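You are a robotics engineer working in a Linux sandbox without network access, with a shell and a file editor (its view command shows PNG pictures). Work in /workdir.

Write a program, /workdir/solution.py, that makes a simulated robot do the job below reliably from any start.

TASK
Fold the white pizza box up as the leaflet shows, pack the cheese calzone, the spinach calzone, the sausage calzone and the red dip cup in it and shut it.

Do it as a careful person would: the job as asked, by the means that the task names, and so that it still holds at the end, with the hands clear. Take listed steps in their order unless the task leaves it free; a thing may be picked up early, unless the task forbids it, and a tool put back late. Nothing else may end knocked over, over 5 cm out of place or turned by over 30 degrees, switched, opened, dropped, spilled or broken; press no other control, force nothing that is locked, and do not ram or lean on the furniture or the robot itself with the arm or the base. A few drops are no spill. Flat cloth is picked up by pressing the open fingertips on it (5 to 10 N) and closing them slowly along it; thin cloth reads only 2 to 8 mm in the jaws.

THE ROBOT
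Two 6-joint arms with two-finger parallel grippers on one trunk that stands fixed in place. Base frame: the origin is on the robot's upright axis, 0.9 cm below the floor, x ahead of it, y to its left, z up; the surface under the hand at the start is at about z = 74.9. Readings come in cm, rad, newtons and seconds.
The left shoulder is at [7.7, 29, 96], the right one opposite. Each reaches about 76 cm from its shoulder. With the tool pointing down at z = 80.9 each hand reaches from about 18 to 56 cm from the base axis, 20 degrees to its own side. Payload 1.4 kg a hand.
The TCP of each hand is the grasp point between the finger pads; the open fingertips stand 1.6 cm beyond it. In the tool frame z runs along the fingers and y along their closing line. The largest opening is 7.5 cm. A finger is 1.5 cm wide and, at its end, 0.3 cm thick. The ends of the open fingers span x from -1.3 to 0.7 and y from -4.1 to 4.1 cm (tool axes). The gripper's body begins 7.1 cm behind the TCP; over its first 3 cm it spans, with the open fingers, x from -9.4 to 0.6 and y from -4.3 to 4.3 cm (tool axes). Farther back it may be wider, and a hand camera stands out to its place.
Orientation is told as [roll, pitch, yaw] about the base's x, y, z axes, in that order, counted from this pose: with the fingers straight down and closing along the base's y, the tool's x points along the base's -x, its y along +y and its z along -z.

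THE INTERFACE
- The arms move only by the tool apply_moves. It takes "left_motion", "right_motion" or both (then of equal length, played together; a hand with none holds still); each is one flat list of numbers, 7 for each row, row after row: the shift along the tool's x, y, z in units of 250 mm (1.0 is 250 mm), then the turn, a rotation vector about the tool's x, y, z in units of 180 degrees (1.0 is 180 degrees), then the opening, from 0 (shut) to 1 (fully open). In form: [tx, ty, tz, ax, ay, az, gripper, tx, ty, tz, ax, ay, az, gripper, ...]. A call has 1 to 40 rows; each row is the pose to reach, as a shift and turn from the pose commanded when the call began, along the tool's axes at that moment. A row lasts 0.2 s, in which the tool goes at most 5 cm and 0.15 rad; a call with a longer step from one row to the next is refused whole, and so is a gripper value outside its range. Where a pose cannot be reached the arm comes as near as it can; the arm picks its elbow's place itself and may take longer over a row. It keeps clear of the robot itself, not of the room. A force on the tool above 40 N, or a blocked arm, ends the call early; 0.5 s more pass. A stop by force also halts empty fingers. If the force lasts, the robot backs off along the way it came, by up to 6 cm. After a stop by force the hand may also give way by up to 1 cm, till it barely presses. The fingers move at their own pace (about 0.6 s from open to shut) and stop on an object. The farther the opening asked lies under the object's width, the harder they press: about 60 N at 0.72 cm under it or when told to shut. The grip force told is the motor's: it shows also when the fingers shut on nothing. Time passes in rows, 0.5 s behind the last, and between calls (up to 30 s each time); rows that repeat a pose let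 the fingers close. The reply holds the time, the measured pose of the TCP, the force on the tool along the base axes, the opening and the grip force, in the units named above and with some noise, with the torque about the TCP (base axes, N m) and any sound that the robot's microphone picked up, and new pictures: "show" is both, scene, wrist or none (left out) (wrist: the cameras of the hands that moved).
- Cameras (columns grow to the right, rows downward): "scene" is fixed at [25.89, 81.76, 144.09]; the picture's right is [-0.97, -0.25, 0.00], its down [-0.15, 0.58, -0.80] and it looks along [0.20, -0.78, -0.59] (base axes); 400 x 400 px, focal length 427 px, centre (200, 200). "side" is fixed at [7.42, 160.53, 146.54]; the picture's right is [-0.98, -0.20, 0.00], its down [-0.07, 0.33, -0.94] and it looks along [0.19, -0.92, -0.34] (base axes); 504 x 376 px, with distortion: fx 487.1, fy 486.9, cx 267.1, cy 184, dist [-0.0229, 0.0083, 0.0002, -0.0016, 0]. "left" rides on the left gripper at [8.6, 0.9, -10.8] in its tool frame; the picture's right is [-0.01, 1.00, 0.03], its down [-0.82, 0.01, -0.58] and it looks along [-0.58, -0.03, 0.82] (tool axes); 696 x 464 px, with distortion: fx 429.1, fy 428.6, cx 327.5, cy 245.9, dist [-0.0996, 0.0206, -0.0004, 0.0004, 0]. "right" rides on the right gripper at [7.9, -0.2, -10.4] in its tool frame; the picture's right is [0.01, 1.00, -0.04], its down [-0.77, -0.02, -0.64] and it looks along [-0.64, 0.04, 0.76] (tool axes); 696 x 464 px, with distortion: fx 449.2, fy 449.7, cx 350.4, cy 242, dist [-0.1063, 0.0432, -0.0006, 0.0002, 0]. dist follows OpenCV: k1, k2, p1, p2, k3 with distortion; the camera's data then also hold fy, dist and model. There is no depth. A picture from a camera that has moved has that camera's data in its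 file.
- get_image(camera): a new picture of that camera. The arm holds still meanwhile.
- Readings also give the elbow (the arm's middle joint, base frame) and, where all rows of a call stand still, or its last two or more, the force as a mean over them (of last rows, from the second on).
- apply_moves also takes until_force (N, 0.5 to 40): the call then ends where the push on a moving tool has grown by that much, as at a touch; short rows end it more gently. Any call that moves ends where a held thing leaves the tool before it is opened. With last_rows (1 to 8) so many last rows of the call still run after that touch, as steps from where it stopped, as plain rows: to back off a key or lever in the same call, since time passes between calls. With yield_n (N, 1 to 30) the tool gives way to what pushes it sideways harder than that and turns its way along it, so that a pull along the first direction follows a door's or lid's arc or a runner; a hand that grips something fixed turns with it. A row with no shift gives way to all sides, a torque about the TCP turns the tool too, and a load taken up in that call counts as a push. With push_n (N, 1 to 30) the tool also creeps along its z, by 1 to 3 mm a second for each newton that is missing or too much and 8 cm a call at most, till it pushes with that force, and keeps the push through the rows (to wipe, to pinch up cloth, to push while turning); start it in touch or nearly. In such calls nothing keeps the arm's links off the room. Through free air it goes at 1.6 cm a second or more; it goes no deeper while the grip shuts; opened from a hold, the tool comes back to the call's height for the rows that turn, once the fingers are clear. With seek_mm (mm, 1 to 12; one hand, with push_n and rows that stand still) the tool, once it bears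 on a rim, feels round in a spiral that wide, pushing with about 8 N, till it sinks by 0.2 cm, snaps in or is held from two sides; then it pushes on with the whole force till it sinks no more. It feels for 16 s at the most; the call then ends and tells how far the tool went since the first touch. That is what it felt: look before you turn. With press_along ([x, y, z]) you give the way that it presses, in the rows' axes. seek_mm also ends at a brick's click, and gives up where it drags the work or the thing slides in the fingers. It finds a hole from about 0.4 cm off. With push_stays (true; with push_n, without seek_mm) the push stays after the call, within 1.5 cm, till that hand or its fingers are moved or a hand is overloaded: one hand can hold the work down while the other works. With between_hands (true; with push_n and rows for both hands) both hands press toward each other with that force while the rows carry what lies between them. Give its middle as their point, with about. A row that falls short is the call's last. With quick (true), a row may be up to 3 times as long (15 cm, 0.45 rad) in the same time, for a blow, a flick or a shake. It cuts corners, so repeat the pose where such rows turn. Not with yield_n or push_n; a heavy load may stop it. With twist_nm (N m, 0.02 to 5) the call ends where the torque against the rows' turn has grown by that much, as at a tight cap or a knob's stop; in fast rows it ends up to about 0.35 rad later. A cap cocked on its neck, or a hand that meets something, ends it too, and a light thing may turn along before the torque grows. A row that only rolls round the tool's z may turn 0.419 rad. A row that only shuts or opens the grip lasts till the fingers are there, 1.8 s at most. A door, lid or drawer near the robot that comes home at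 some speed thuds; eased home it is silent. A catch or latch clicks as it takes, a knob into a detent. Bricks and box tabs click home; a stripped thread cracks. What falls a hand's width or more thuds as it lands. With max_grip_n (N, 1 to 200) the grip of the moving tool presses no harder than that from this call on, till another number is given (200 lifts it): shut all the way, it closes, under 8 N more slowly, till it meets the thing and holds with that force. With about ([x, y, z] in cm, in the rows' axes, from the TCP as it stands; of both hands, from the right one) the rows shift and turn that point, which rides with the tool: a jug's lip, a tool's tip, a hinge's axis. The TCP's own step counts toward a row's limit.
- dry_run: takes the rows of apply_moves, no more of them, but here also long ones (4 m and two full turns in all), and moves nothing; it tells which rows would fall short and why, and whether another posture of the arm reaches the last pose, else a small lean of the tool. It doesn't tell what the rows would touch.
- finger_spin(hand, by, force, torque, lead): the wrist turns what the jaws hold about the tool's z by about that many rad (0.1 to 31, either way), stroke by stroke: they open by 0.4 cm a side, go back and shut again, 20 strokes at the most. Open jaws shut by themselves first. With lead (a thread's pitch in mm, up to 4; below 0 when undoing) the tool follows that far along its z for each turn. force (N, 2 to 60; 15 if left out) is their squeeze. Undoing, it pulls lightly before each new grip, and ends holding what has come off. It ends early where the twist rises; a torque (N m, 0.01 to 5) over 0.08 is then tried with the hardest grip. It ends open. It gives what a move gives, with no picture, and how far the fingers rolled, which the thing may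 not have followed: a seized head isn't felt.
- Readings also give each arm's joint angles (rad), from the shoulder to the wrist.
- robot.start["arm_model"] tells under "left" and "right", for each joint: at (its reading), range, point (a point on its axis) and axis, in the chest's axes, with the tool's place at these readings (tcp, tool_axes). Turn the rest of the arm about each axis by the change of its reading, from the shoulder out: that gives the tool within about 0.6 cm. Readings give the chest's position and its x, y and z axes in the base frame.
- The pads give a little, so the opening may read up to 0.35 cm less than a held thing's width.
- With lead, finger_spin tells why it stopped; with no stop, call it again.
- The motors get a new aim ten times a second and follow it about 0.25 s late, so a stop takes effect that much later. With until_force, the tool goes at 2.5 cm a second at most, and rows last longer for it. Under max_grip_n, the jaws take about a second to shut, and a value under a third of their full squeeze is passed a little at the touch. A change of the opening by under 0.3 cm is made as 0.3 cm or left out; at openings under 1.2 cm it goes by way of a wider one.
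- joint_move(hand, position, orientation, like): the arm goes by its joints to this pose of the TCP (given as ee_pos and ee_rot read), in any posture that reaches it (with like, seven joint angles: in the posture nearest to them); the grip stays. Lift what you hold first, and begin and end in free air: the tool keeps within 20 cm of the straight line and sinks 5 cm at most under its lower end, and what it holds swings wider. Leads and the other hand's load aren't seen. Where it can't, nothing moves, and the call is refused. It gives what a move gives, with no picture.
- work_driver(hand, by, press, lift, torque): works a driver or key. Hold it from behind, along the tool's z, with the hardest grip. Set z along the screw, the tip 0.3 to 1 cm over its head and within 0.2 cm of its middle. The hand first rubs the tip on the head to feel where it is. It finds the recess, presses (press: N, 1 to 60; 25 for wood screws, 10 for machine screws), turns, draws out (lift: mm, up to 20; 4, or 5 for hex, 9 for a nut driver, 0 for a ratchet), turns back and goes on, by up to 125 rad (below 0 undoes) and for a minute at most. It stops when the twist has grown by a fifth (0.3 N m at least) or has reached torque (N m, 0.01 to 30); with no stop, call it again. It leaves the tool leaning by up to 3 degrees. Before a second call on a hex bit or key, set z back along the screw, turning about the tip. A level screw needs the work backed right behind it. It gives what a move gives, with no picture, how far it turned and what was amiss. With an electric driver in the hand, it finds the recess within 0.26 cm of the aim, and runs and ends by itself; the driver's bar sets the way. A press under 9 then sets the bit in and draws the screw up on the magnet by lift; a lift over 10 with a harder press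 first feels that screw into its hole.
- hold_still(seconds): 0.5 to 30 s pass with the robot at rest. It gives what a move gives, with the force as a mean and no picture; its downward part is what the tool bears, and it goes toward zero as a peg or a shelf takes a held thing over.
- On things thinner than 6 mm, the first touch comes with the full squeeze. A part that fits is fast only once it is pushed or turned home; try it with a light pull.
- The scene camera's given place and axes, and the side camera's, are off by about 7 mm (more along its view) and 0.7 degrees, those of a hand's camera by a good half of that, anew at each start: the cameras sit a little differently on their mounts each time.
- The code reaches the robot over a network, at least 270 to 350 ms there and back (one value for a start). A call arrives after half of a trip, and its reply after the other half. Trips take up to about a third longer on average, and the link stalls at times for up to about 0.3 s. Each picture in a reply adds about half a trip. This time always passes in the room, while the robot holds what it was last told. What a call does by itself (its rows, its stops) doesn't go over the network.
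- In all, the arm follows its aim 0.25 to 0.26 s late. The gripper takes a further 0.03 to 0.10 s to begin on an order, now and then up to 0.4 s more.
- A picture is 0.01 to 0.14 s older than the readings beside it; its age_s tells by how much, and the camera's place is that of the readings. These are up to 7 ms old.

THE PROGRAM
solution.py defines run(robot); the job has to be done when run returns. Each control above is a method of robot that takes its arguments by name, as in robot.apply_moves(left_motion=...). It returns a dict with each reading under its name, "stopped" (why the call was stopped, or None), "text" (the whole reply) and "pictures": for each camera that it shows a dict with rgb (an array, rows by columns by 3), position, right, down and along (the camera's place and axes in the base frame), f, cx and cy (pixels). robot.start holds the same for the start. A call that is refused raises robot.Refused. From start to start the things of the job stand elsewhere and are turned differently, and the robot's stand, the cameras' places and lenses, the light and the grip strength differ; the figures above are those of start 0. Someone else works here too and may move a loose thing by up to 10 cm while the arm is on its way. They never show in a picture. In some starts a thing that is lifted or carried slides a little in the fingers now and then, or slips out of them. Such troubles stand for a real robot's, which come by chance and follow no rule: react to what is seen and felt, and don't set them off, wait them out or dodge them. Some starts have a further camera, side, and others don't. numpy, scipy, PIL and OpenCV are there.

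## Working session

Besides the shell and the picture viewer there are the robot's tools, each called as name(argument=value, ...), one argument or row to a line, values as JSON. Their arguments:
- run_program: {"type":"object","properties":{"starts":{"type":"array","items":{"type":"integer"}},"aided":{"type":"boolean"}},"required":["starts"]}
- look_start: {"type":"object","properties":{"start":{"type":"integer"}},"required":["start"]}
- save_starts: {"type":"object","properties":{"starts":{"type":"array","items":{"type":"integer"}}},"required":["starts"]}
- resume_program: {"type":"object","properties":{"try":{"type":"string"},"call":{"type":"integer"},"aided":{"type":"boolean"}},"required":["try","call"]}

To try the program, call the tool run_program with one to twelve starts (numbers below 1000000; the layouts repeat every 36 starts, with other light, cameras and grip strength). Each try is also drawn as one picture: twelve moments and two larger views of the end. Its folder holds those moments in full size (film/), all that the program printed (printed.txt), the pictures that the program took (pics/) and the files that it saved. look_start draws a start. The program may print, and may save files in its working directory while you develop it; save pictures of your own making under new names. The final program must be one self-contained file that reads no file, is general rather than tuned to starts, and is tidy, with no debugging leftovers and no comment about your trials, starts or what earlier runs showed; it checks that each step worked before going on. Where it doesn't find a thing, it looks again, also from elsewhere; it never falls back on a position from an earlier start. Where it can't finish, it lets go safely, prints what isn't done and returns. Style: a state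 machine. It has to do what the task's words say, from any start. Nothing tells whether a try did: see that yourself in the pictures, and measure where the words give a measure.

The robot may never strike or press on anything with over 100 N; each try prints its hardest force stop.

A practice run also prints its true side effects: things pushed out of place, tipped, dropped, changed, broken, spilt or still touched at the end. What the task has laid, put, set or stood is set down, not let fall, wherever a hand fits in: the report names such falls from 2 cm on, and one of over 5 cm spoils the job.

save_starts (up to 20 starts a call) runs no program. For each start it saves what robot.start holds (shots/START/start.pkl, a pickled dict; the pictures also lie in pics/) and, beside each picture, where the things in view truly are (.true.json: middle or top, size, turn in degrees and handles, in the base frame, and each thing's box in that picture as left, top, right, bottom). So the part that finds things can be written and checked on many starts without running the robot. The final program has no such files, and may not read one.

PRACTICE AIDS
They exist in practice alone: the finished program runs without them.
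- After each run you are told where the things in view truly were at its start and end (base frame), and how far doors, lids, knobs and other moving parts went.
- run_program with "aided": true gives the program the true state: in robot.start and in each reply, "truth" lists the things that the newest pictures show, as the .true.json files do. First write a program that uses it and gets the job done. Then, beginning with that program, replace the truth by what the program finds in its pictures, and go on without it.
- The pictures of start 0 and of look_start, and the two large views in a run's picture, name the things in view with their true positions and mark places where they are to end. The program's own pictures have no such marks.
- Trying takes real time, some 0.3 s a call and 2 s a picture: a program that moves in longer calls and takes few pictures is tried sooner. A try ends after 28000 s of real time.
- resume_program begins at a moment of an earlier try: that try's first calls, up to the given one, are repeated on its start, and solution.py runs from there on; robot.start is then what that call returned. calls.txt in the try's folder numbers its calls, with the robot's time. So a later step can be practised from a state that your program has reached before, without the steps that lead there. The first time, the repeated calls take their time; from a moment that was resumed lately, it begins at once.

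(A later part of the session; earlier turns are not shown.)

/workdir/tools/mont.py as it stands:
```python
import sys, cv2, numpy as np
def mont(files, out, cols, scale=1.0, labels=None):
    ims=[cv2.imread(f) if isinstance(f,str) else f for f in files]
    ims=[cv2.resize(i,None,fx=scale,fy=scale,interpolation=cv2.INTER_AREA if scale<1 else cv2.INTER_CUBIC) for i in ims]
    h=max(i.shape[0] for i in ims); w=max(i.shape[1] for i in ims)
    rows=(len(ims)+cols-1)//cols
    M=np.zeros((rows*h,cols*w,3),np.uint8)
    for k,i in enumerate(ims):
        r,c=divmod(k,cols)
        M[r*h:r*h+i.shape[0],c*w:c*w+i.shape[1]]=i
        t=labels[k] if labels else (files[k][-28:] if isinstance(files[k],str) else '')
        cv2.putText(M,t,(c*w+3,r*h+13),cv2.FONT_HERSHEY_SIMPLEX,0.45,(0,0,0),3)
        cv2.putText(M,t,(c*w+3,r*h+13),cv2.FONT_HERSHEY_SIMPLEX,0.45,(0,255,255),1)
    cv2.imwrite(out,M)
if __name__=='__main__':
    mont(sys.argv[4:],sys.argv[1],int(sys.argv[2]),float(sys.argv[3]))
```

View /workdir/tmp/m.png

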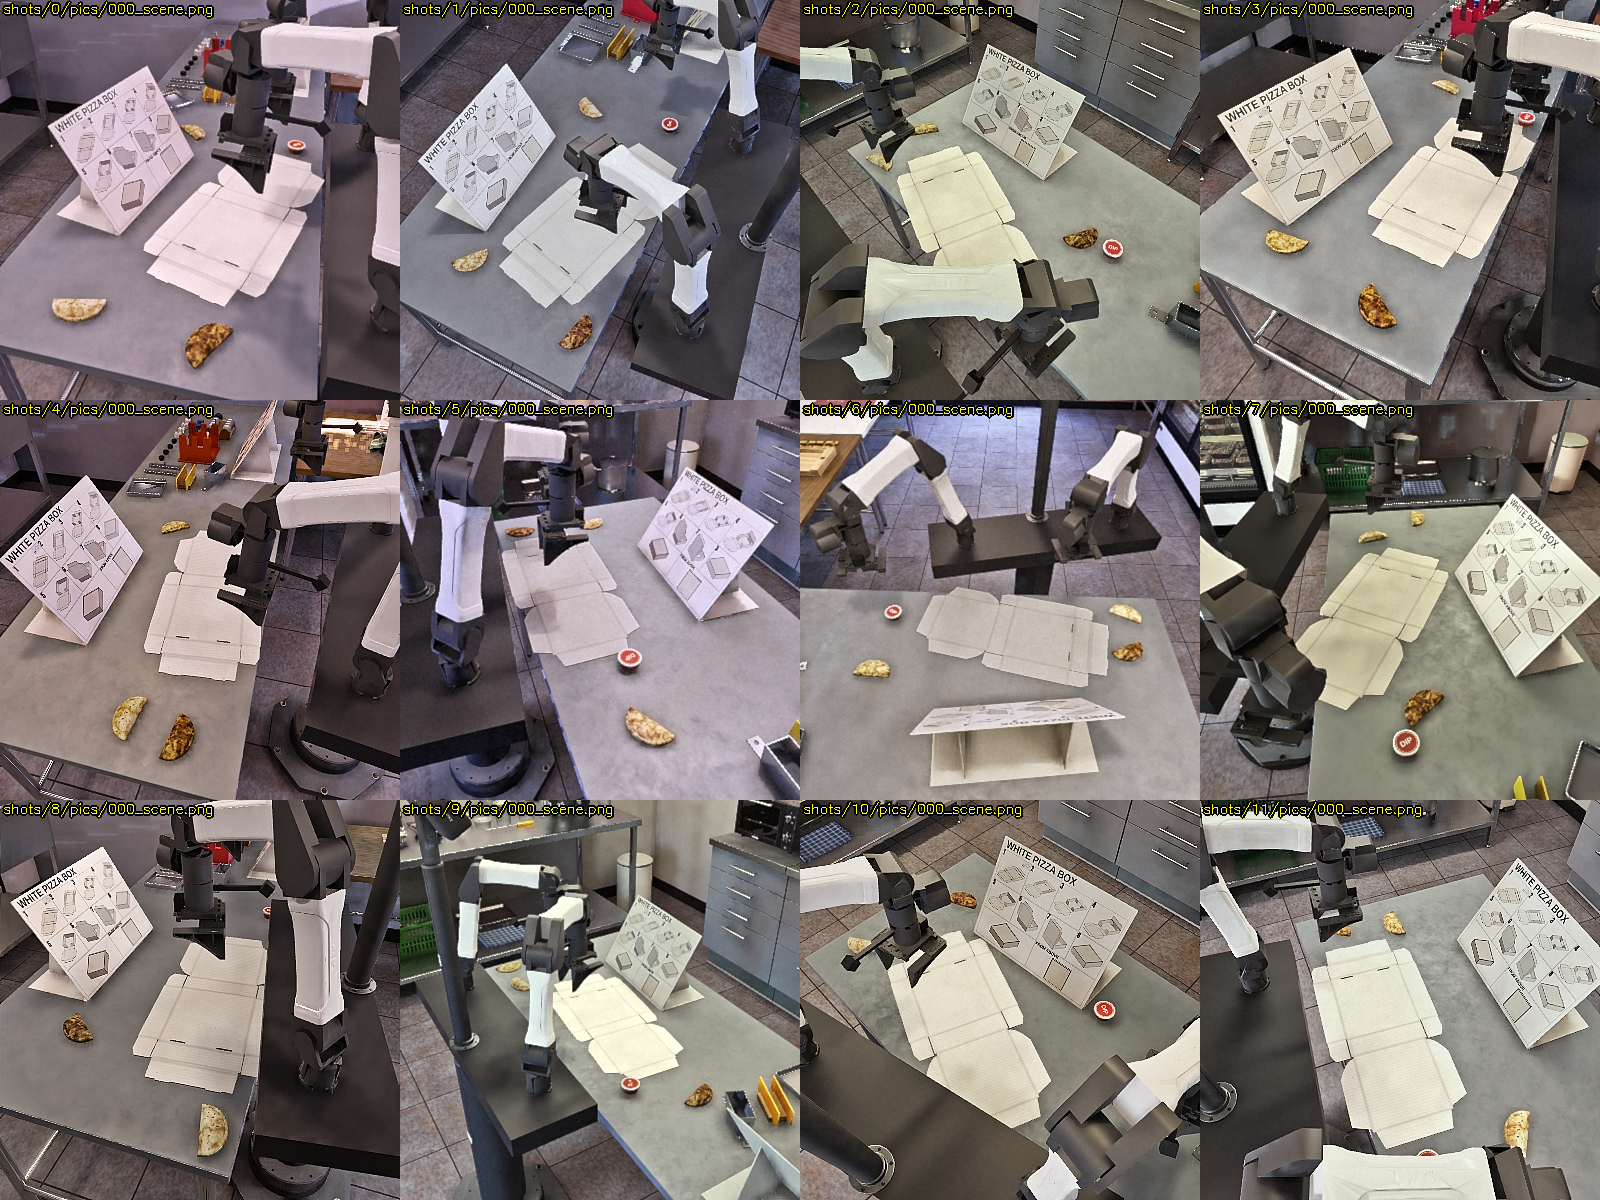

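View /workdir/tmp/m2.png

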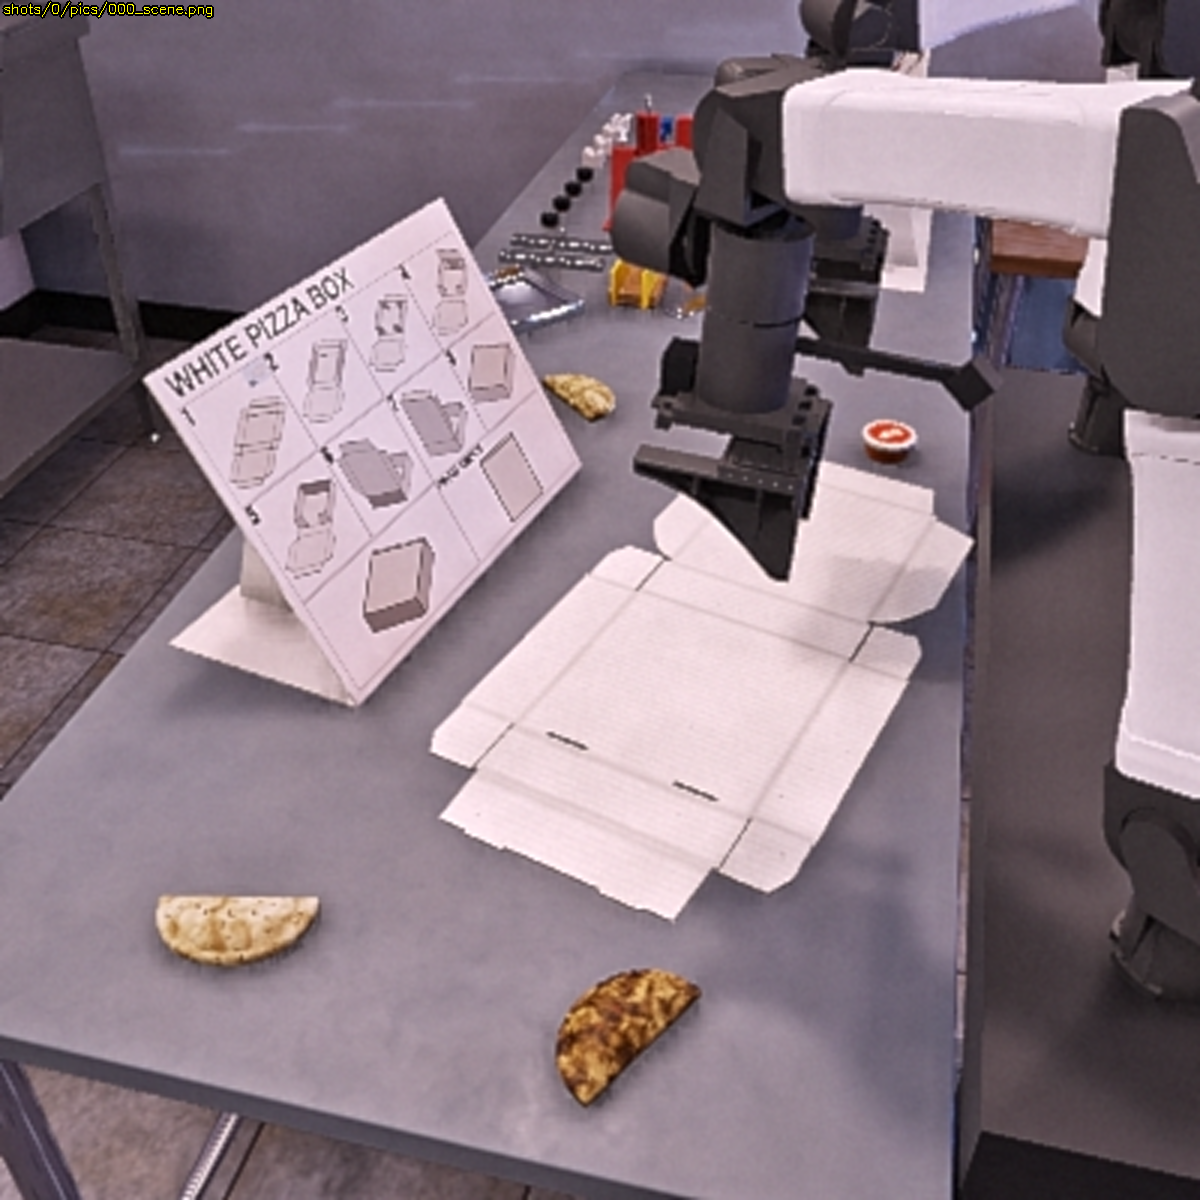

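```bash
cd /workdir; python3 tools/mont.py tmp/m.png 4 1 $(for i in $(seq 12 23); do echo shots/$i/pics/000_scene.png; done); python3 tools/mont.py tmp/m2.png 4 1 $(for i in $(seq 24 35); do echo shots/$i/pics/000_scene.png; done)
python3 - <<'EOF'
import json,glob,pickle,os, numpy as np
P={}
for i in range(36):
    T={}
    for f in glob.glob(f'shots/{i}/pics/*.true.json'):
        for t in json.load(open(f))['things']: T[t['name']]=t
    b=T['white pizza box']
    a=np.radians(b['yaw']); R=np.array([[np.cos(a),-np.sin(a),0],[np.sin(a),np.cos(a),0],[0,0,1]])
    c=np.array(b['centre'])
    for n,t in T.items():
        if n.startswith('white pizza box') and 'pivot' in t:
            P.setdefault(n,[]).append(np.r_[(np.array(t['centre'])-c)@R,(np.array(t['pivot'])-c)@R,np.array(t['axis'])@R,(np.array(t.get('handles',[c])[0])-c)@R,t['now'],t['shut_open']])
    s=pickle.load(open(f'shots/{i}/start.pkl','rb'))
    print(i,s['left_ee_pos'],s['right_ee_pos'],s['left_ee_rot'],s['right_ee_rot'],s['chest position'], T.get('leaflet'))
np.set_printoptions(precision=2,suppress=True,linewidth=200)
for n,v in P.items():
    print(n,len(v)); print('   ',np.mean(v,0)); print('   ',np.std(v,0))
EOF
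```

```text
0 [30.63, 13.15, 99.73] [28.97, -16.39, 99.63] [-0.01, -0.007, -0.012] [0.023, -0.004, 0.011] [-0.0, 0.0, 95.98] None
1 [29.96, 14.56, 99.29] [34.21, -50.41, 94.6] [-0.026, 0.0, -0.007] [-0.021, -0.019, -0.016] [-0.01, -0.0, 96.01] None
2 [35.66, 16.78, 95.72] [26.88, -45.72, 95.36] [-0.021, -0.007, -0.016] [0.013, 0.003, -0.016] [0.01, -0.01, 95.99] None
3 [30.41, 13.42, 100.58] [25.24, -9.92, 101.56] [-0.016, -0.003, -0.014] [0.023, -0.002, 0.017] [-0.0, 0.01, 96.0] None
4 [30.29, 25.56, 95.11] [28.91, -41.57, 97.88] [0.002, -0.009, -0.007] [-0.002, 0.033, -0.014] [0.01, 0.01, 96.01] None
5 [32.56, 22.89, 95.78] [27.06, -4.48, 95.91] [0.005, -0.014, -0.009] [0.002, -0.021, 0.018] [0.01, -0.0, 96.01] None
6 [27.45, -0.06, 94.8] [22.37, -60.6, 94.41] [-0.004, -0.021, -0.019] [-0.019, -0.005, -0.014] [0.0, -0.0, 96.01] None
7 [37.63, 22.01, 94.68] [34.12, -50.15, 94.63] [-0.011, -0.007, -0.007] [-0.011, -0.012, -0.016] [-0.01, -0.01, 96.0] None
8 [26.42, 6.74, 98.34] [28.62, -56.68, 95.82] [-0.025, -0.002, -0.012] [-0.024, -0.01, -0.016] [-0.0, 0.0, 96.01] None
9 [30.09, 13.91, 100.94] [26.85, -6.92, 100.83] [-0.021, -0.002, -0.016] [0.017, -0.033, 0.009] [0.0, 0.01, 96.01] None
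10 [28.99, 16.96, 98.32] [29.0, -41.77, 94.98] [0.0, -0.007, -0.005] [0.005, 0.031, -0.012] [0.01, 0.0, 96.0] None
11 [24.65, 31.26, 99.54] [31.27, -35.35, 94.72] [0.012, -0.01, -0.005] [0.004, 0.031, -0.016] [0.01, -0.01, 96.01] None
12 [27.27, 44.3, 100.78] [30.52, -54.37, 95.56] [0.003, 0.028, 0.012] [-0.017, -0.016, -0.016] [-0.0, 0.01, 96.01] None
13 [31.83, 9.93, 95.21] [26.42, -46.07, 97.01] [-0.019, -0.012, -0.021] [0.014, 0.009, -0.014] [-0.0, 0.0, 95.99] None
14 [38.03, 22.32, 95.41] [27.67, -43.72, 95.26] [0.014, -0.016, -0.01] [0.002, 0.035, -0.014] [-0.0, 0.01, 96.0] {'name': 'leaflet', 'centre': [67.9, 14.2, 87.6], 'size': [42.0, 19.3, 26.5], 'yaw': -80.0, 'tilt': 0, 'foot_top_z': [74.3, 100.9], 'box': [132, 211, 479, 492]}
15 [31.86, 24.03, 99.49] [27.15, -3.08, 97.16] [0.012, -0.014, -0.005] [0.003, -0.017, 0.021] [0.0, -0.01, 96.0] None
16 [28.27, 28.08, 101.85] [31.23, -35.76, 95.37] [0.014, -0.01, -0.008] [0.004, 0.032, -0.016] [0.01, -0.0, 96.0] None
17 [35.45, 17.68, 95.86] [31.81, -9.14, 96.04] [-0.007, -0.01, -0.011] [0.019, 0.002, 0.014] [0.01, -0.0, 96.01] None
18 [31.86, 23.89, 98.62] [29.53, -39.82, 95.02] [0.007, -0.016, -0.005] [0.012, 0.035, -0.017] [-0.01, -0.01, 96.0] None
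19 [30.09, 55.3, 95.81] [26.34, -6.0, 95.83] [0.023, -0.005, 0.014] [0.023, 0.005, 0.014] [-0.0, -0.01, 95.99] None
20 [31.16, 24.8, 97.54] [26.84, -2.54, 94.65] [0.009, -0.012, -0.009] [0.021, 0.002, 0.021] [0.01, 0.01, 96.0] None
21 [32.82, 51.74, 95.55] [35.62, -16.84, 95.35] [0.016, -0.011, 0.012] [0.019, -0.007, 0.012] [-0.0, -0.01, 96.0] None
22 [27.0, 34.57, 96.5] [27.0, 0.28, 97.59] [0.009, -0.004, -0.023] [0.025, 0.005, 0.021] [0.02, -0.0, 96.0] None
23 [35.62, 17.66, 94.71] [36.08, -15.47, 94.63] [0.009, -0.017, -0.014] [0.014, 0.004, 0.014] [-0.0, 0.01, 95.99] None
24 [28.23, 18.17, 102.31] [31.61, -9.9, 94.61] [-0.005, -0.005, -0.005] [0.023, 0.002, 0.017] [-0.01, 0.0, 95.98] None
25 [30.25, 14.03, 101.09] [31.76, -9.94, 95.09] [-0.021, -0.002, -0.011] [0.019, -0.009, 0.018] [-0.01, 0.0, 95.98] None
26 [28.96, 17.2, 100.34] [26.49, -8.49, 101.18] [0.007, -0.016, -0.012] [0.0, -0.028, 0.005] [0.0, 0.01, 96.0] None
27 [30.47, 13.8, 99.9] [27.86, -44.41, 100.67] [-0.022, -0.003, -0.011] [-0.001, 0.003, -0.012] [-0.0, -0.02, 95.98] None
28 [30.8, 25.09, 101.57] [28.72, -42.21, 95.49] [0.0, -0.012, -0.007] [0.019, 0.03, -0.011] [-0.01, -0.0, 96.0] None
29 [27.41, 44.84, 98.19] [33.7, -20.74, 97.93] [0.009, 0.028, 0.016] [0.011, -0.007, 0.009] [-0.02, 0.01, 95.98] None
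30 [32.52, 22.66, 101.56] [37.8, -43.84, 95.02] [-0.005, -0.009, -0.007] [-0.014, -0.014, -0.016] [0.0, 0.02, 96.0] None
31 [30.32, 13.85, 95.69] [32.86, -51.89, 95.88] [-0.024, -0.002, -0.009] [-0.023, -0.011, -0.016] [-0.01, -0.01, 96.0] None
32 [26.69, 4.74, 98.21] [29.12, -26.72, 101.24] [-0.023, -0.002, -0.014] [0.014, -0.01, 0.007] [-0.01, 0.0, 96.01] None
33 [31.97, 53.44, 94.87] [31.88, -9.06, 94.69] [0.018, -0.014, 0.017] [0.023, -0.002, 0.019] [-0.02, -0.01, 96.0] {'name': 'leaflet', 'centre': [64.1, -23.2, 86.8], 'size': [42.0, 19.3, 26.5], 'yaw': -113.0, 'tilt': 0, 'foot_top_z': [73.5, 100.1]}
34 [25.22, 10.53, 101.28] [34.69, -18.92, 95.04] [-0.005, -0.007, -0.017] [0.004, -0.007, 0.01] [0.01, 0.01, 96.0] None
35 [33.68, 21.2, 95.39] [31.26, -11.24, 95.46] [0.011, -0.016, -0.009] [0.023, -0.005, 0.017] [0.01, 0.0, 96.0] None
white pizza box right front ear 33
    [ 12.81 -13.26   0.    12.88 -10.33   0.    -1.    -0.     0.    12.38 -15.52   0.     0.    90.     0.  ]
    [0.07 0.08 0.   0.05 0.07 0.   0.   0.01 0.   0.08 0.07 0.   0.   0.   0.  ]
white pizza box lid 24
    [ 0.02 26.13  0.    0.01 15.96  0.    1.    0.    0.    0.    0.    0.    0.   90.    0.  ]
    [0.13 0.04 0.   0.09 0.04 0.   0.   0.   0.   0.   0.   0.   0.   0.   0.  ]
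white pizza box back wall 33
    [-0.   13.32  0.   -0.   10.66  0.    1.    0.    0.    0.    0.    0.    0.   90.    0.  ]
    [0.07 0.04 0.   0.06 0.04 0.   0.   0.01 0.   0.   0.   0.   0.   0.   0.  ]
white pizza box right side 34
    [12.82  0.    0.   10.16  0.    0.    0.   -1.    0.    0.    0.    0.    0.   90.    0.  ]
    [0.04 0.07 0.   0.04 0.06 0.   0.01 0.   0.   0.   0.   0.   0.   0.   0.  ]
white pizza box right lid wing 30
    [11.82 26.49  0.    9.71 26.14  0.    0.   -1.    0.   13.41 27.71  0.    0.   90.    0.  ]
    [0.13 0.06 0.   0.13 0.05 0.   0.   0.   0.   0.13 0.07 0.   0.   0.   0.  ]
white pizza box right back ear 33
    [12.79 13.25  0.   12.87 10.32  0.    1.    0.    0.   12.38 15.53  0.    0.   90.    0.  ]
    [0.07 0.06 0.   0.07 0.05 0.   0.   0.01 0.   0.09 0.06 0.   0.   0.   0.  ]
white pizza box front wall 28
    [  0.02 -13.33   0.     0.02 -10.67   0.    -1.    -0.     0.     0.     0.     0.     0.    90.     0.  ]
    [0.07 0.03 0.   0.07 0.04 0.   0.   0.01 0.   0.   0.   0.   0.   0.   0.  ]
white pizza box wall top 26
    [  0.01 -16.32   0.     0.01 -15.97   0.    -1.    -0.     0.     0.     0.     0.     0.    90.     0.  ]
    [0.08 0.04 0.   0.09 0.04 0.   0.   0.01 0.   0.   0.   0.   0.   0.   0.  ]
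white pizza box inner wall 28
    [  0.01 -19.26   0.     0.01 -16.65   0.    -1.    -0.     0.     0.02 -21.09   0.     0.    90.     0.  ]
    [0.11 0.05 0.   0.09 0.04 0.   0.   0.01 0.   0.12 0.04 0.   0.   0.   0.  ]
white pizza box left lid wing 12
    [-11.79  26.51   0.    -9.67  26.15   0.     0.     1.     0.   -13.37  27.72   0.     0.    90.     0.  ]
    [0.12 0.07 0.   0.12 0.06 0.   0.   0.   0.   0.12 0.08 0.   0.   0.   0.  ]
white pizza box lid flap 23
    [-0.01 38.47  0.    0.02 36.26  0.    1.    0.    0.    0.   39.94  0.    0.   90.    0.  ]
    [0.23 0.04 0.   0.21 0.04 0.   0.   0.01 0.   0.24 0.05 0.   0.   0.   0.  ]
white pizza box left front ear 16
    [-12.79 -13.24   0.   -12.87 -10.32   0.    -1.     0.     0.   -11.74 -15.51   0.     0.    90.     0.  ]
    [0.05 0.07 0.   0.06 0.08 0.   0.   0.01 0.   0.07 0.07 0.   0.   0.   0.  ]
white pizza box left side 19
    [-12.82   0.02   0.   -10.15   0.01   0.     0.     1.     0.     0.     0.     0.     0.    90.     0.  ]
    [0.04 0.08 0.   0.04 0.06 0.   0.01 0.   0.   0.   0.   0.   0.   0.   0.  ]
white pizza box left back ear 9
    [-12.79  13.29   0.   -12.87  10.33   0.     1.     0.     0.   -11.74  15.54   0.     0.    90.     0.  ]
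    [0.05 0.06 0.   0.04 0.06 0.   0.   0.   0.   0.06 0.06 0.   0.   0.   0.  ]
```

View /workdir/tmp/m.png

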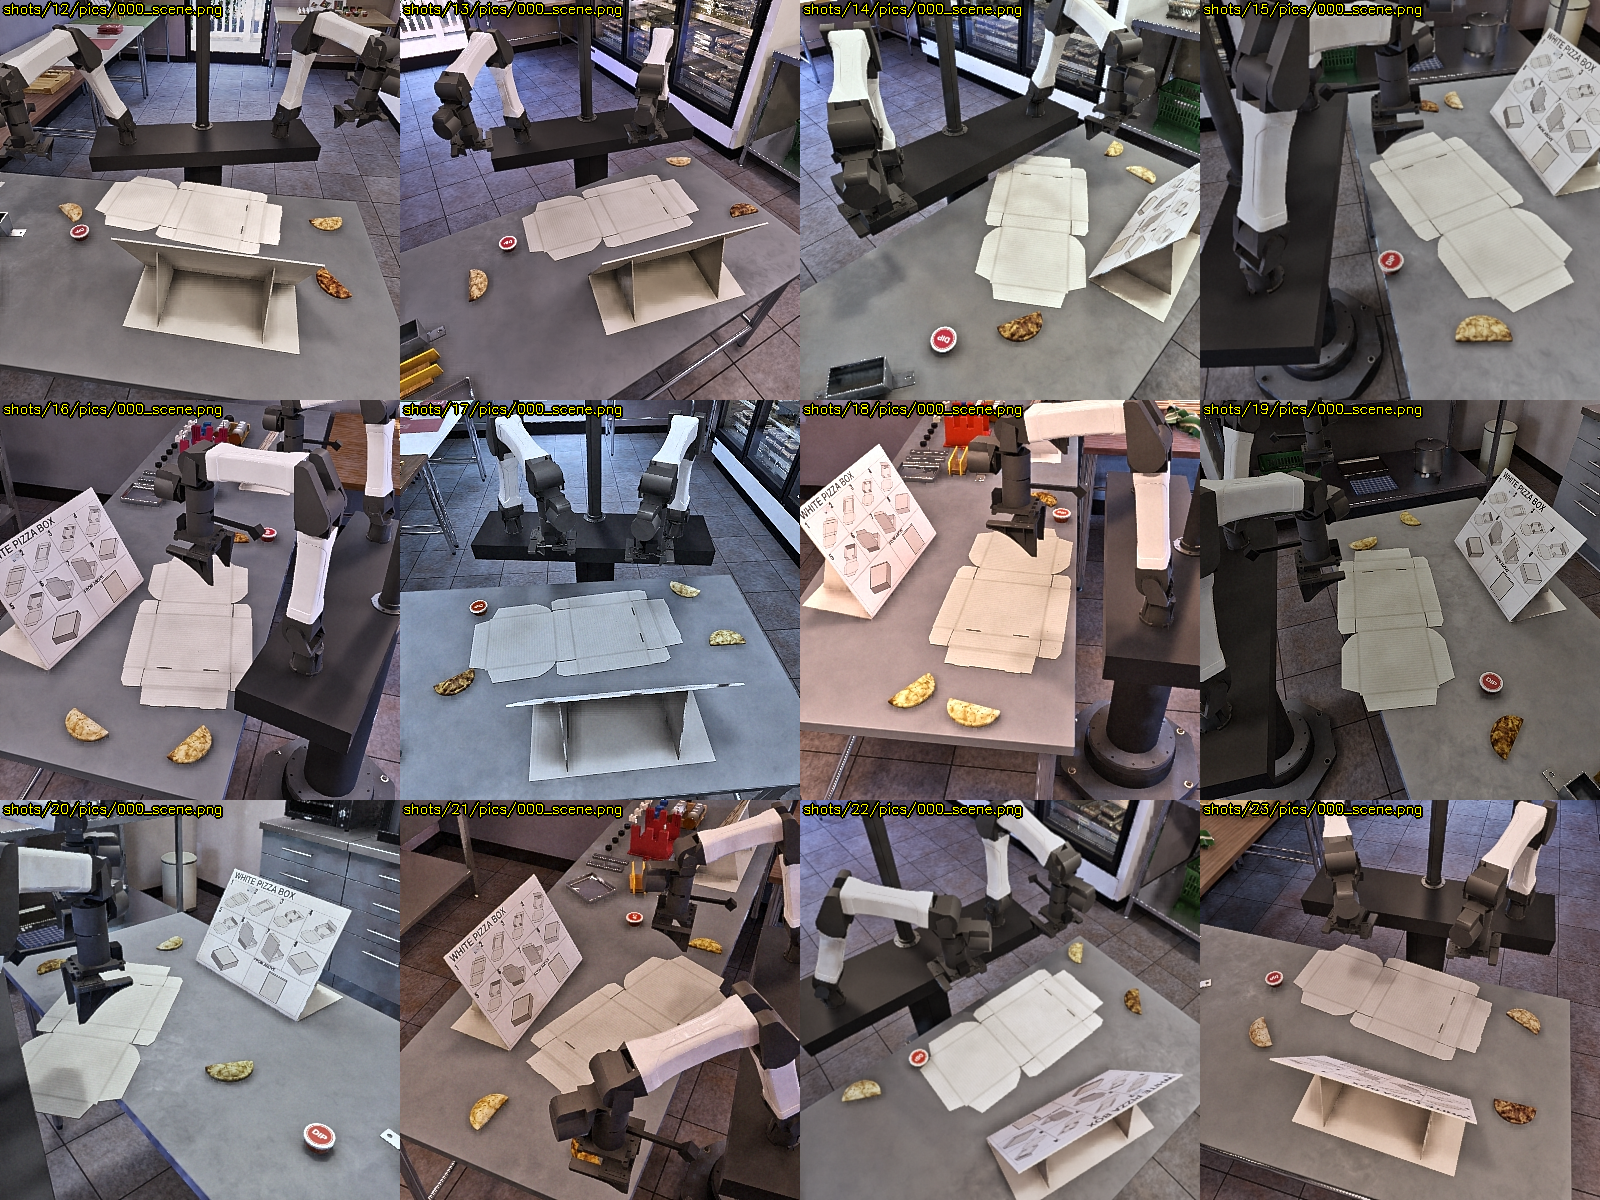

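View /workdir/tmp/m2.png

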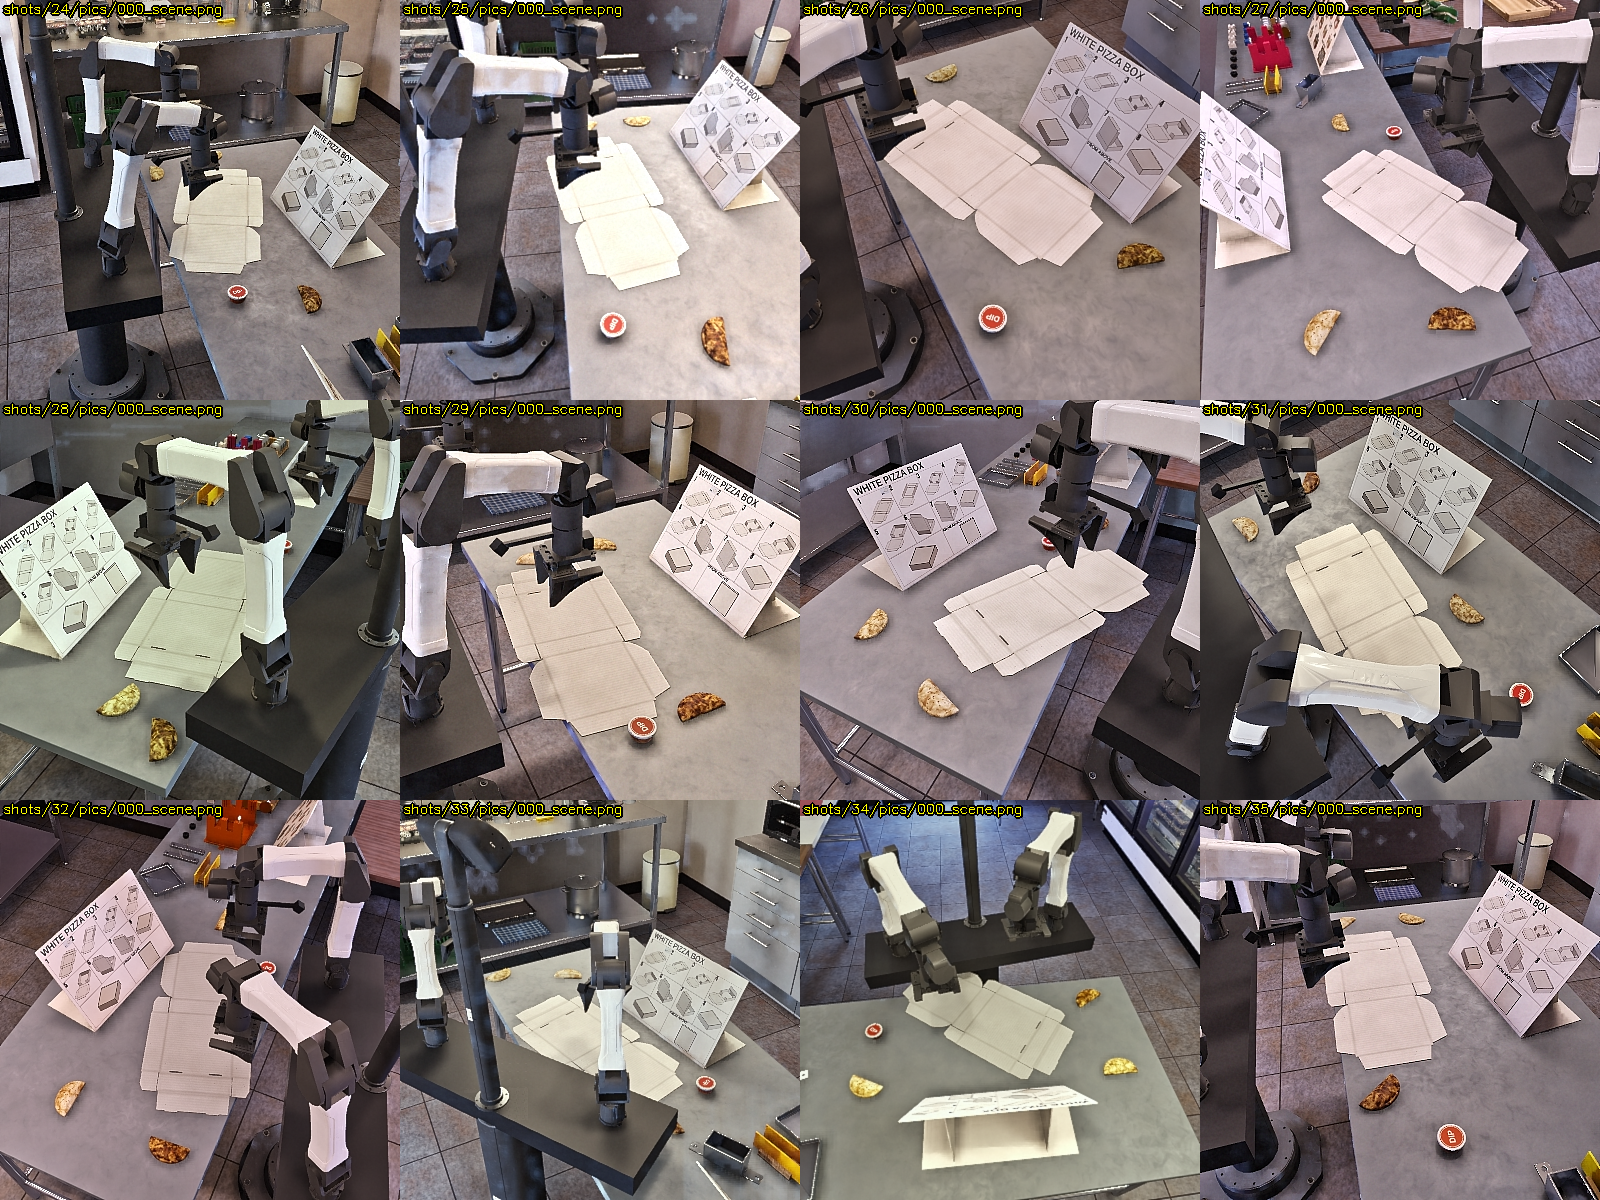

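```bash
cd /workdir; which gcc g++ cc clang; python3 -c "
import pkgutil; print(sorted(m.name for m in pkgutil.iter_modules() if 'site-packages' in str(m.module_finder)))
import cv2, scipy, numpy; print(cv2.__version__, scipy.__version__, numpy.__version__)"
mkdir -p dev; cat > solution.py <<'EOF'
import numpy as np, pickle
from scipy.spatial.transform import Rotation as Rot
R0=np.diag([-1.,1,-1])
def rpy2R(r): return Rot.from_euler('xyz',r).as_matrix()@R0
class Hand:
    def __init__(s,robot,name):
        s.r=robot; s.n=name
        s.p=np.array(robot.start[name+'_ee_pos']); s.R=rpy2R(robot.start[name+'_ee_rot']); s.g=1.0
    def go(s,p,R,g=None,show=None,hold=0,**kw):
        p=np.array(p,float); g=s.g if g is None else g
        d=s.R.T@(p-s.p); w=Rot.from_matrix(s.R.T@R).as_rotvec()
        n=int(max(1,np.ceil(np.linalg.norm(d)/3),np.ceil(np.linalg.norm(w)/0.12)))
        rows=[]
        for i in list(range(1,n+1))+[n]*hold:
            rows+=list(d*i/n/25)+list(w*i/n/np.pi)+[g]
        if show: kw['show']=show
        o=s.r.apply_moves(**{s.n+'_motion':rows},**kw)
        s.p=p; s.R=R; s.g=g
        print('cmd',p,Rot.from_matrix(R@R0).as_euler('xyz').round(3)); print(o['text'])
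        return o
def run(robot):
    L=Hand(robot,'left'); R=Hand(robot,'right')
    print([m for m in dir(robot) if not m.startswith('_')])
    R.go([30,-35,105],rpy2R([0,0,0]))
    o=L.go([40,5,102],rpy2R([0,-0.8,-0.2]),show='wrist',hold=2)
    print(o.keys())
    o=L.go([48,8,103],rpy2R([0,-0.9,-0.1]),show='wrist',hold=2)
    o=L.go([48,-6,103],rpy2R([0,-0.9,-0.2]),show='wrist',hold=2)
    o=L.go([48,8,96],rpy2R([0,-0.9,-0.1]),show='wrist',hold=2)
    o=L.go([48,-6,96],rpy2R([0,-0.9,-0.2]),show='wrist',hold=2)
    o=L.go([40,10,100],rpy2R([0,0.2,0]),show='wrist',hold=2)
    o=L.go([40,10,100],rpy2R([0,0.2,0]),g=0,show='wrist',hold=4)
    print(robot.dry_run(left_motion=[-1,0,0,0,0,0,0,-2,0,0,0,0,0,0]))
    print(robot.get_image(camera='scene')['text'])
    print(robot.hold_still(seconds=1)['text'])
    print(o.get('truth'))
EOF
```

```text
['OpenGL', 'PIL', 'absl', 'etils', 'fsspec', 'glfw', 'importlib_resources', 'mujoco', 'numpy', 'scipy', 'typing_extensions', 'zipp']
4.12.0 1.16.1 2.3.5which: no gcc in (/usr/local/sbin:/usr/local/bin:/usr/sbin:/usr/bin:/sbin:/bin)
which: no g++ in (/usr/local/sbin:/usr/local/bin:/usr/sbin:/usr/bin:/sbin:/bin)
which: no cc in (/usr/local/sbin:/usr/local/bin:/usr/sbin:/usr/bin:/sbin:/bin)
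which: no clang in (/usr/local/sbin:/usr/local/bin:/usr/sbin:/usr/bin:/sbin:/bin)
```

run_program(
  starts=[0],
  aided=true,
)

```text
start 0: the program ran to its end; ended at 22 s after 11 calls; force stops 0; side effects: none; picture: runs/003_start0/film.png
truly, at the start (base frame, cm): white pizza box middle [38.6, 2.3, 75.1], turned 165.0 degrees; cheese calzone middle [63.3, 34.3, 75.9], turned 14.0 degrees; white pizza box inside top [38.5, 2.2, 75.2], turned 165.0 degrees; spinach calzone middle [59.8, -45.5, 75.9], turned 137.0 degrees; sausage calzone middle [36.9, 34.8, 75.9], turned -119.0 degrees; red dip cup middle [25.4, -41.6, 76.2], turned 39.0 degrees; white pizza box right front ear middle [29.7, 18.5, 75.1], turned to -0.0 degrees (shut 90.0, open 0.0); white pizza box lid middle [31.8, -22.9, 75.1], turned to 0.0 degrees (shut 90.0, open 0.0); white pizza box back wall middle [35.1, -10.5, 75.1], turned to -0.0 degrees (shut 90.0, open 0.0); white pizza box right side middle [26.2, 5.7, 75.1], turned to 0.0 degrees (shut 90.0, open 0.0); white pizza box right lid wing middle [20.3, -20.2, 75.1], turned to 0.0 degrees (shut 90.0, open 0.0); white pizza box right back ear middle [22.8, -7.1, 75.1], turned to 0.0 degrees (shut 90.0, open 0.0); white pizza box front wall middle [42.0, 15.2, 75.1], turned to -0.0 degrees (shut 90.0, open 0.0); white pizza box wall top middle [42.8, 18.1, 75.1], turned to -0.0 degrees (shut 90.0, open 0.0); white pizza box inner wall middle [43.6, 20.9, 75.1], turned to 0.0 degrees (shut 90.0, open 0.0); white pizza box left lid wing middle [43.1, -26.3, 75.1], turned to 0.0 degrees (shut 90.0, open 0.0)
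truly, at the end (base frame, cm): white pizza box middle [38.6, 2.3, 75.1], turned 165.0 degrees; cheese calzone middle [63.3, 34.3, 75.9], turned 14.0 degrees; white pizza box inside top [38.5, 2.2, 75.2], turned 165.0 degrees; spinach calzone middle [59.8, -45.5, 75.9], turned 137.0 degrees; sausage calzone middle [36.9, 34.8, 75.9], turned -119.0 degrees; red dip cup middle [25.4, -41.6, 76.2], turned 39.0 degrees; white pizza box front wall middle [42.0, 15.2, 75.1], turned to -0.0 degrees (shut 90.0, open 0.0); white pizza box left side middle [51.0, -1.0, 75.1], turned to 0.0 degrees (shut 90.0, open 0.0); white pizza box wall top middle [42.8, 18.1, 75.1], turned to -0.0 degrees (shut 90.0, open 0.0); white pizza box left front ear middle [54.4, 11.8, 75.1], turned to -0.0 degrees (shut 90.0, open 0.0); white pizza box lid flap middle [28.6, -34.8, 75.1], turned to 0.0 degrees (shut 90.0, open 0.0); white pizza box lid middle [31.8, -22.9, 75.1], turned to 0.0 degrees (shut 90.0, open 0.0); white pizza box inner wall middle [43.6, 20.9, 75.1], turned to 0.0 degrees (shut 90.0, open 0.0); white pizza box right side middle [26.2, 5.7, 75.1], turned to 0.0 degrees (shut 90.0, open 0.0); white pizza box back wall middle [35.1, -10.5, 75.1], turned to -0.0 degrees (shut 90.0, open 0.0); white pizza box right front ear middle [29.7, 18.5, 75.1], turned to -0.0 degrees (shut 90.0, open 0.0)
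truly, parts that move: white pizza box right front ear turns from 90 (shut) to 0 (open) degrees: -0 at the start, -0 to -0 on the way, -0 at the end; white pizza box lid turns from 90 (shut) to 0 (open) degrees: 0 at the start, 0 to 0 on the way, 0 at the end; white pizza box back wall turns from 90 (shut) to 0 (open) degrees: -0 at the start, -0 to -0 on the way, -0 at the end; white pizza box right side turns from 90 (shut) to 0 (open) degrees: 0 at the start, 0 to 0 on the way, 0 at the end; white pizza box right lid wing turns from 90 (shut) to 0 (open) degrees: 0 at the start, 0 to 0 on the way, 0 at the end; white pizza box right back ear turns from 90 (shut) to 0 (open) degrees: 0 at the start, 0 to 0 on the way, 0 at the end; white pizza box front wall turns from 90 (shut) to 0 (open) degrees: -0 at the start, -0 to -0 on the way, -0 at the end; white pizza box wall top turns from 90 (shut) to 0 (open) degrees: -0 at the start, -0 to -0 on the way, -0 at the end
t_top_z': [74.9, 77.0]}, {'name': 'white pizza box inside', 'top': [38.5, 2.2, 75.2], 'size': [17.6, 17.6], 'yaw': 165.0}, {'name': 'spinach calzone', 'centre': [59.8, -45.5, 75.9], 'size': [10.8, 5.3, 2.1], 'yaw': 137.0, 'tilt': 0, 'foot_top_z': [74.9, 77.0]}, {'name': 'sausage calzone', 'centre': [36.9, 34.8, 75.9], 'size': [10.8, 5.3, 2.1], 'yaw': -119.0, 'tilt': 0, 'foot_top_z': [74.9, 77.0]}, {'name': 'red dip cup', 'centre': [25.4, -41.6, 76.2], 'size': [5.6, 5.6, 2.6], 'yaw': 39.0, 'tilt': 0, 'foot_top_z': [74.9, 77.5]}, {'name': 'white pizza box front wall', 'centre': [42.0, 15.2, 75.1], 'moves': 'turns', 'axis': [0.97, -0.26, 0.0], 'pivot': [41.4, 12.6, 75.1], 'now': -0.0, 'shut_open': [90.0, 0.0]}, {'name': 'white pizza box left side', 'centre': [51.0, -1.0, 75.1], 'moves': 'turns', 'axis': [-0.26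, -0.97, 0.0], 'pivot': [48.4, -0.3, 75.1], 'now': 0.0, 'shut_open': [90.0, 0.0]}, {'name': 'white pizza box wall top', 'centre': [42.8, 18.1, 75.1], 'moves': 'turns', 'axis': [0.97, -0.26, 0.0], 'pivot': [42.7, 17.7, 75.1], 'now': -0.0, 'shut_open': [90.0, 0.0]}, {'name': 'white pizza box left front ear', 'centre': [54.4, 11.8, 75.1], 'handles': [[54.0, 14.3, 75.1]], 'moves': 'turns', 'axis': [0.97, -0.26, 0.0], 'pivot': [53.7, 8.9, 75.1], 'now': -0.0, 'shut_open': [90.0, 0.0]}, {'name': 'white pizza box lid flap', 'centre': [28.6, -34.8, 75.1], 'handles': [[28.2, -36.3, 75.1]], 'moves': 'turns', 'axis': [-0.97, 0.26, 0.0], 'pivot': [29.1, -32.7, 75.1], 'now': 0.0, 'shut_open': [90.0, 0.0]}, {'name': 'white pizza box lid', 'centre': [31.8, -22.9, 75.1], 'moves': 'turns', 'axis': [-0.97, 0.26, 0.0], 'pivot': [34.4, -13.1, 75.1], 'now': 0.0, 'shut_open': [90.0, 0.0]}, {'name': 'white pizza box inner wall', 'centre': [43.6, 20.9, 75.1], 'handles': [[44.1, 22.7, 75.1]], 'moves': 'turns', 'axis': [0.97, -0.26, 0.0], 'pivot': [42.9, 18.4, 75.1], 'now': 0.0, 'shut_open': [90.0, 0.0]}, {'name': 'white pizza box right side', 'centre': [26.2, 5.7, 75.1], 'moves': 'turns', 'axis': [0.26, 0.97, 0.0], 'pivot': [28.8, 5.0, 75.1], 'now': 0.0, 'shut_open': [90.0, 0.0]}, {'name': 'white pizza box back wall', 'centre': [35.1, -10.5, 75.1], 'moves': 'turns', 'axis': [-0.97, 0.26, 0.0], 'pivot': [35.8, -8.0, 75.1], 'now': -0.0, 'shut_open': [90.0, 0.0]}, {'name': 'white pizza box right front ear', 'centre': [29.7, 18.5, 75.1], 'handles': [[30.7, 20.5, 75.1]], 'moves': 'turns', 'axis': [0.97, -0.26, 0.0], 'pivot': [28.8, 15.6, 75.1], 'now': -0.0, 'shut_open': [90.0, 0.0]}]
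```

```bash
cd /workdir; ls -R runs | head -60; cut -c1-400 runs/003_start0/printed.txt | grep -v -E "^(right_|chest)" | head -120; cat runs/003_start0/calls.txt | cut -c1-300; python3 -c "import mujoco; print(mujoco.__version__)"
```

```text
runs:
003_start0

runs/003_start0:
calls.txt
film
film.png
pics
printed.txt
solution.py

runs/003_start0/film:
00_0s.png
01_0s.png
02_7s.png
03_7s.png
04_12s.png
05_12s.png
06_17s.png
07_17s.png
08_20s.png
09_20s.png
10_22s.png
11_22s.png

runs/003_start0/pics:
000_left.json
000_left.png
000_right.json
000_right.png
000_scene.json
000_scene.png
000_side.json
000_side.png
002_left.json
002_left.png
003_left.json
003_left.png
005_left.json
005_left.png
006_left.json
006_left.png
008_left.json
008_left.png
009_left.json
009_left.png
011_left.json
011_left.png
013_scene.json
013_scene.png
['Refused', 'start']
cmd [ 30. -35. 105.] [0. 0. 0.]
clock: 1.9
left_ee_pos: [30.63, 13.14, 99.73]
left_ee_rot: [-0.01, -0.007, -0.012]
left_contact_force: [-0.3, -0.3, 0.1]
left_ft_torque: [0.01, 0.0, 0.03]
left_grip_width: 7.5
left_gripper_force: 0.1
left_joint angles: [0.525, 0.237, 0.0, 1.489, 1.403, 1.566, 0.513]
left_elbow: [13.1, 25.89, 121.7]
right hand out of reach, approached as far as the arm can: row 6 (row 6: joint 4 at its end (1 is at the shoulder); short by 1.9 cm and 0.0 rad)
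right joints allow a turn about the tool's z of: [1.92, -1.745]
cmd [ 40.   5. 102.] [ 0.  -0.8 -0.2]
clock: 4.6
left_ee_pos: [40.03, 4.91, 101.15]
left_ee_rot: [-0.002, -0.764, -0.19]
left_contact_force: [4.4, -3.9, 1.9]
left_mean force: [4.28, -3.37, 1.95]
left_ft_torque: [-0.04, 0.12, -0.02]
left_grip_width: 7.5
left_gripper_force: 0.1
left_joint angles: [0.737, 0.113, 0.0, 1.709, 0.632, 1.937, 0.414]
left_elbow: [9.7, 26.59, 122.2]
left joints allow a turn about the tool's z of: [2.443, -1.571]
dict_keys(['stopped', 'text', 'clock', 'left_ee_pos', 'left_ee_rot', 'left_contact_force', 'left_mean force', 'left_ft_torque', 'left_grip_width', 'left_gripper_force', 'left_joint angles', 'left_elbow', 'right_ee_pos', 'right_ee_rot', 'right_contact_force', 'right_mean force', 'right_ft_torque', 'right_grip_width', 'right_gripper_force', 'right_joint angles', 'right_elbow', "left joints allow a t
cmd [ 48.   8. 103.] [ 0.  -0.9 -0.1]
clock: 6.6
left_ee_pos: [47.01, 8.17, 102.57]
left_ee_rot: [0.0, -0.876, -0.101]
left_contact_force: [-5.4, 2.2, -2.1]
left_mean force: [-4.62, 2.82, -2.07]
left_ft_torque: [-0.01, 0.1, 0.0]
left_grip_width: 7.5
left_gripper_force: 0.1
left_joint angles: [0.59, 0.183, 0.0, 1.639, 0.504, 1.939, 0.328]
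left_elbow: [11.68, 26.19, 122.01]
left joints allow a turn about the tool's z of: [2.443, -1.745]
cmd [ 48.  -6. 103.] [-0.  -0.9 -0.2]
clock: 9.0
left_ee_pos: [47.94, -5.84, 103.64]
left_ee_rot: [-0.023, -0.913, -0.197]
left_contact_force: [-5.2, 7.0, -3.7]
left_mean force: [-4.69, 5.26, -3.19]
left_ft_torque: [-0.05, -0.03, -0.04]
left_grip_width: 7.5
left_gripper_force: 0.0
left_joint angles: [0.81, 0.548, 0.0, 1.112, 0.658, 2.021, 0.401]
left_elbow: [16.81, 18.6, 118.49]
left joints allow a turn about the tool's z of: [2.443, -1.571]
cmd [48.  8. 96.] [ 0.  -0.9 -0.1]
clock: 11.7
left_ee_pos: [47.87, 8.14, 94.83]
left_ee_rot: [0.026, -0.871, -0.105]
left_contact_force: [4.5, -4.0, 1.2]
left_mean force: [4.26, -3.8, 0.49]
left_ft_torque: [0.04, 0.02, 0.08]
left_grip_width: 7.5
left_gripper_force: 0.0
left_joint angles: [0.586, 0.267, 0.0, 1.843, 0.229, 1.958, 0.328]
left_elbow: [13.49, 25.0, 121.52]
left joints allow a turn about the tool's z of: [2.443, -1.745]
cmd [48. -6. 96.] [-0.  -0.9 -0.2]
clock: 14.2
left_ee_pos: [47.77, -6.04, 96.71]
left_ee_rot: [-0.025, -0.916, -0.195]
left_contact_force: [-5.0, 6.2, -2.1]
left_mean force: [-4.32, 5.34, -1.53]
left_ft_torque: [-0.05, -0.01, -0.07]
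left_grip_width: 7.5
left_gripper_force: 0.0
left_joint angles: [0.817, 0.543, 0.0, 1.398, 0.375, 2.028, 0.405]
left_elbow: [16.7, 18.6, 118.6]
left joints allow a turn about the tool's z of: [2.443, -1.571]
cmd [ 40.  10. 100.] [0.  0.2 0. ]
clock: 16.8
left_ee_pos: [42.41, 5.27, 99.23]
left_ee_rot: [-0.023, -0.174, -0.057]
left_contact_force: [-7.1, 5.5, -4.0]
left_ft_torque: [0.0, -0.09, 0.02]
left_grip_width: 7.5
left_gripper_force: 0.0
left_joint angles: [0.572, 0.756, 0.0, 0.714, 1.51, 1.635, 0.506]
left_elbow: [22.91, 19.1, 115.18]
left hand out of reach, approached as far as the arm can: row 8 (row 8: joint 4 at its end (1 is at the shoulder); short by 1.8 cm and 0.122 rad)
left joints allow a turn about the tool's z of: [0.175, -1.571]
cmd [ 40.  10. 100.] [0.  0.2 0. ]
clock: 19.3
left_ee_pos: [42.2, 5.24, 99.31]
left_ee_rot: [-0.028, -0.164, -0.059]
left_contact_force: [-1.6, 0.8, -0.2]
left_mean force: [-4.73, 2.65, -2.03]
left_ft_torque: [0.03, 0.0, 0.02]
left_grip_width: 0.0
left_gripper_force: 43.3
left_joint angles: [0.572, 0.757, 0.0, 0.707, 1.52, 1.627, 0.506]
left_elbow: [22.91, 19.1, 115.18]
left joints allow a turn about the tool's z of: [0.175, -1.571]
{'stopped': None, 'text': 'left hand would fall short: row 1, 2 (row 1: joint 4 at its end (1 is at the shoulder); short by 24.7 cm and 0.0 rad; no clear posture reaches the last pose from here)', 'left hand would fall short': 'row 1, 2 (row 1: joint 4 at its end (1 is at the shoulder); short by 24.7 cm and 0.0 rad; no clear posture reaches the last pose from here)', 'truth': [{'name': 'white pizz
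taken
clock: 22.2
left_ee_pos: [42.2, 5.24, 99.31]
left_ee_rot: [-0.028, -0.164, -0.059]
left_contact_force: [-3.3, 2.2, 0.1]
left_mean force: [-2.12, 0.68, -0.18]
left_ft_torque: [0.02, -0.03, 0.07]
left_grip_width: 0.0
left_gripper_force: 43.5
left_joint angles: [0.572, 0.757, 0.0, 0.707, 1.52, 1.627, 0.506]
left_elbow: [22.91, 19.1, 115.18]
[{'name': 'white pizza box', 'centre': [38.6, 2.3, 75.1], 'size': [20.3, 21.3, 0.3], 'yaw': 165.0, 'tilt': 0, 'foot_top_z': [74.9, 75.2]}, {'name': 'cheese calzone', 'centre': [63.3, 34.3, 75.9], 'size': [10.8, 5.3, 2.1], 'yaw': 14.0, 'tilt': 0, 'foot_top_z': [74.9, 77.0]}, {'name': 'white pizza box inside', 'top': [38.5, 2.2, 75.2], 'size': [17.6, 17.6], 'yaw': 165.0}, {'name': 'spinach calzone',
1 1.9 s apply_moves
2 4.6 s apply_moves
3 6.6 s apply_moves
4 9.0 s apply_moves
5 11.7 s apply_moves
6 14.2 s apply_moves
7 16.8 s apply_moves
8 19.3 s apply_moves
9 19.8 s dry_run
10 20.1 s get_image
11 22.2 s hold_still
3.10.0
```

```bash
cd /workdir; python3 tools/mont.py tmp/m.png 2 1 runs/003_start0/pics/{002,003,005,006,008,011}_left.png
```

```text
(no output)
```

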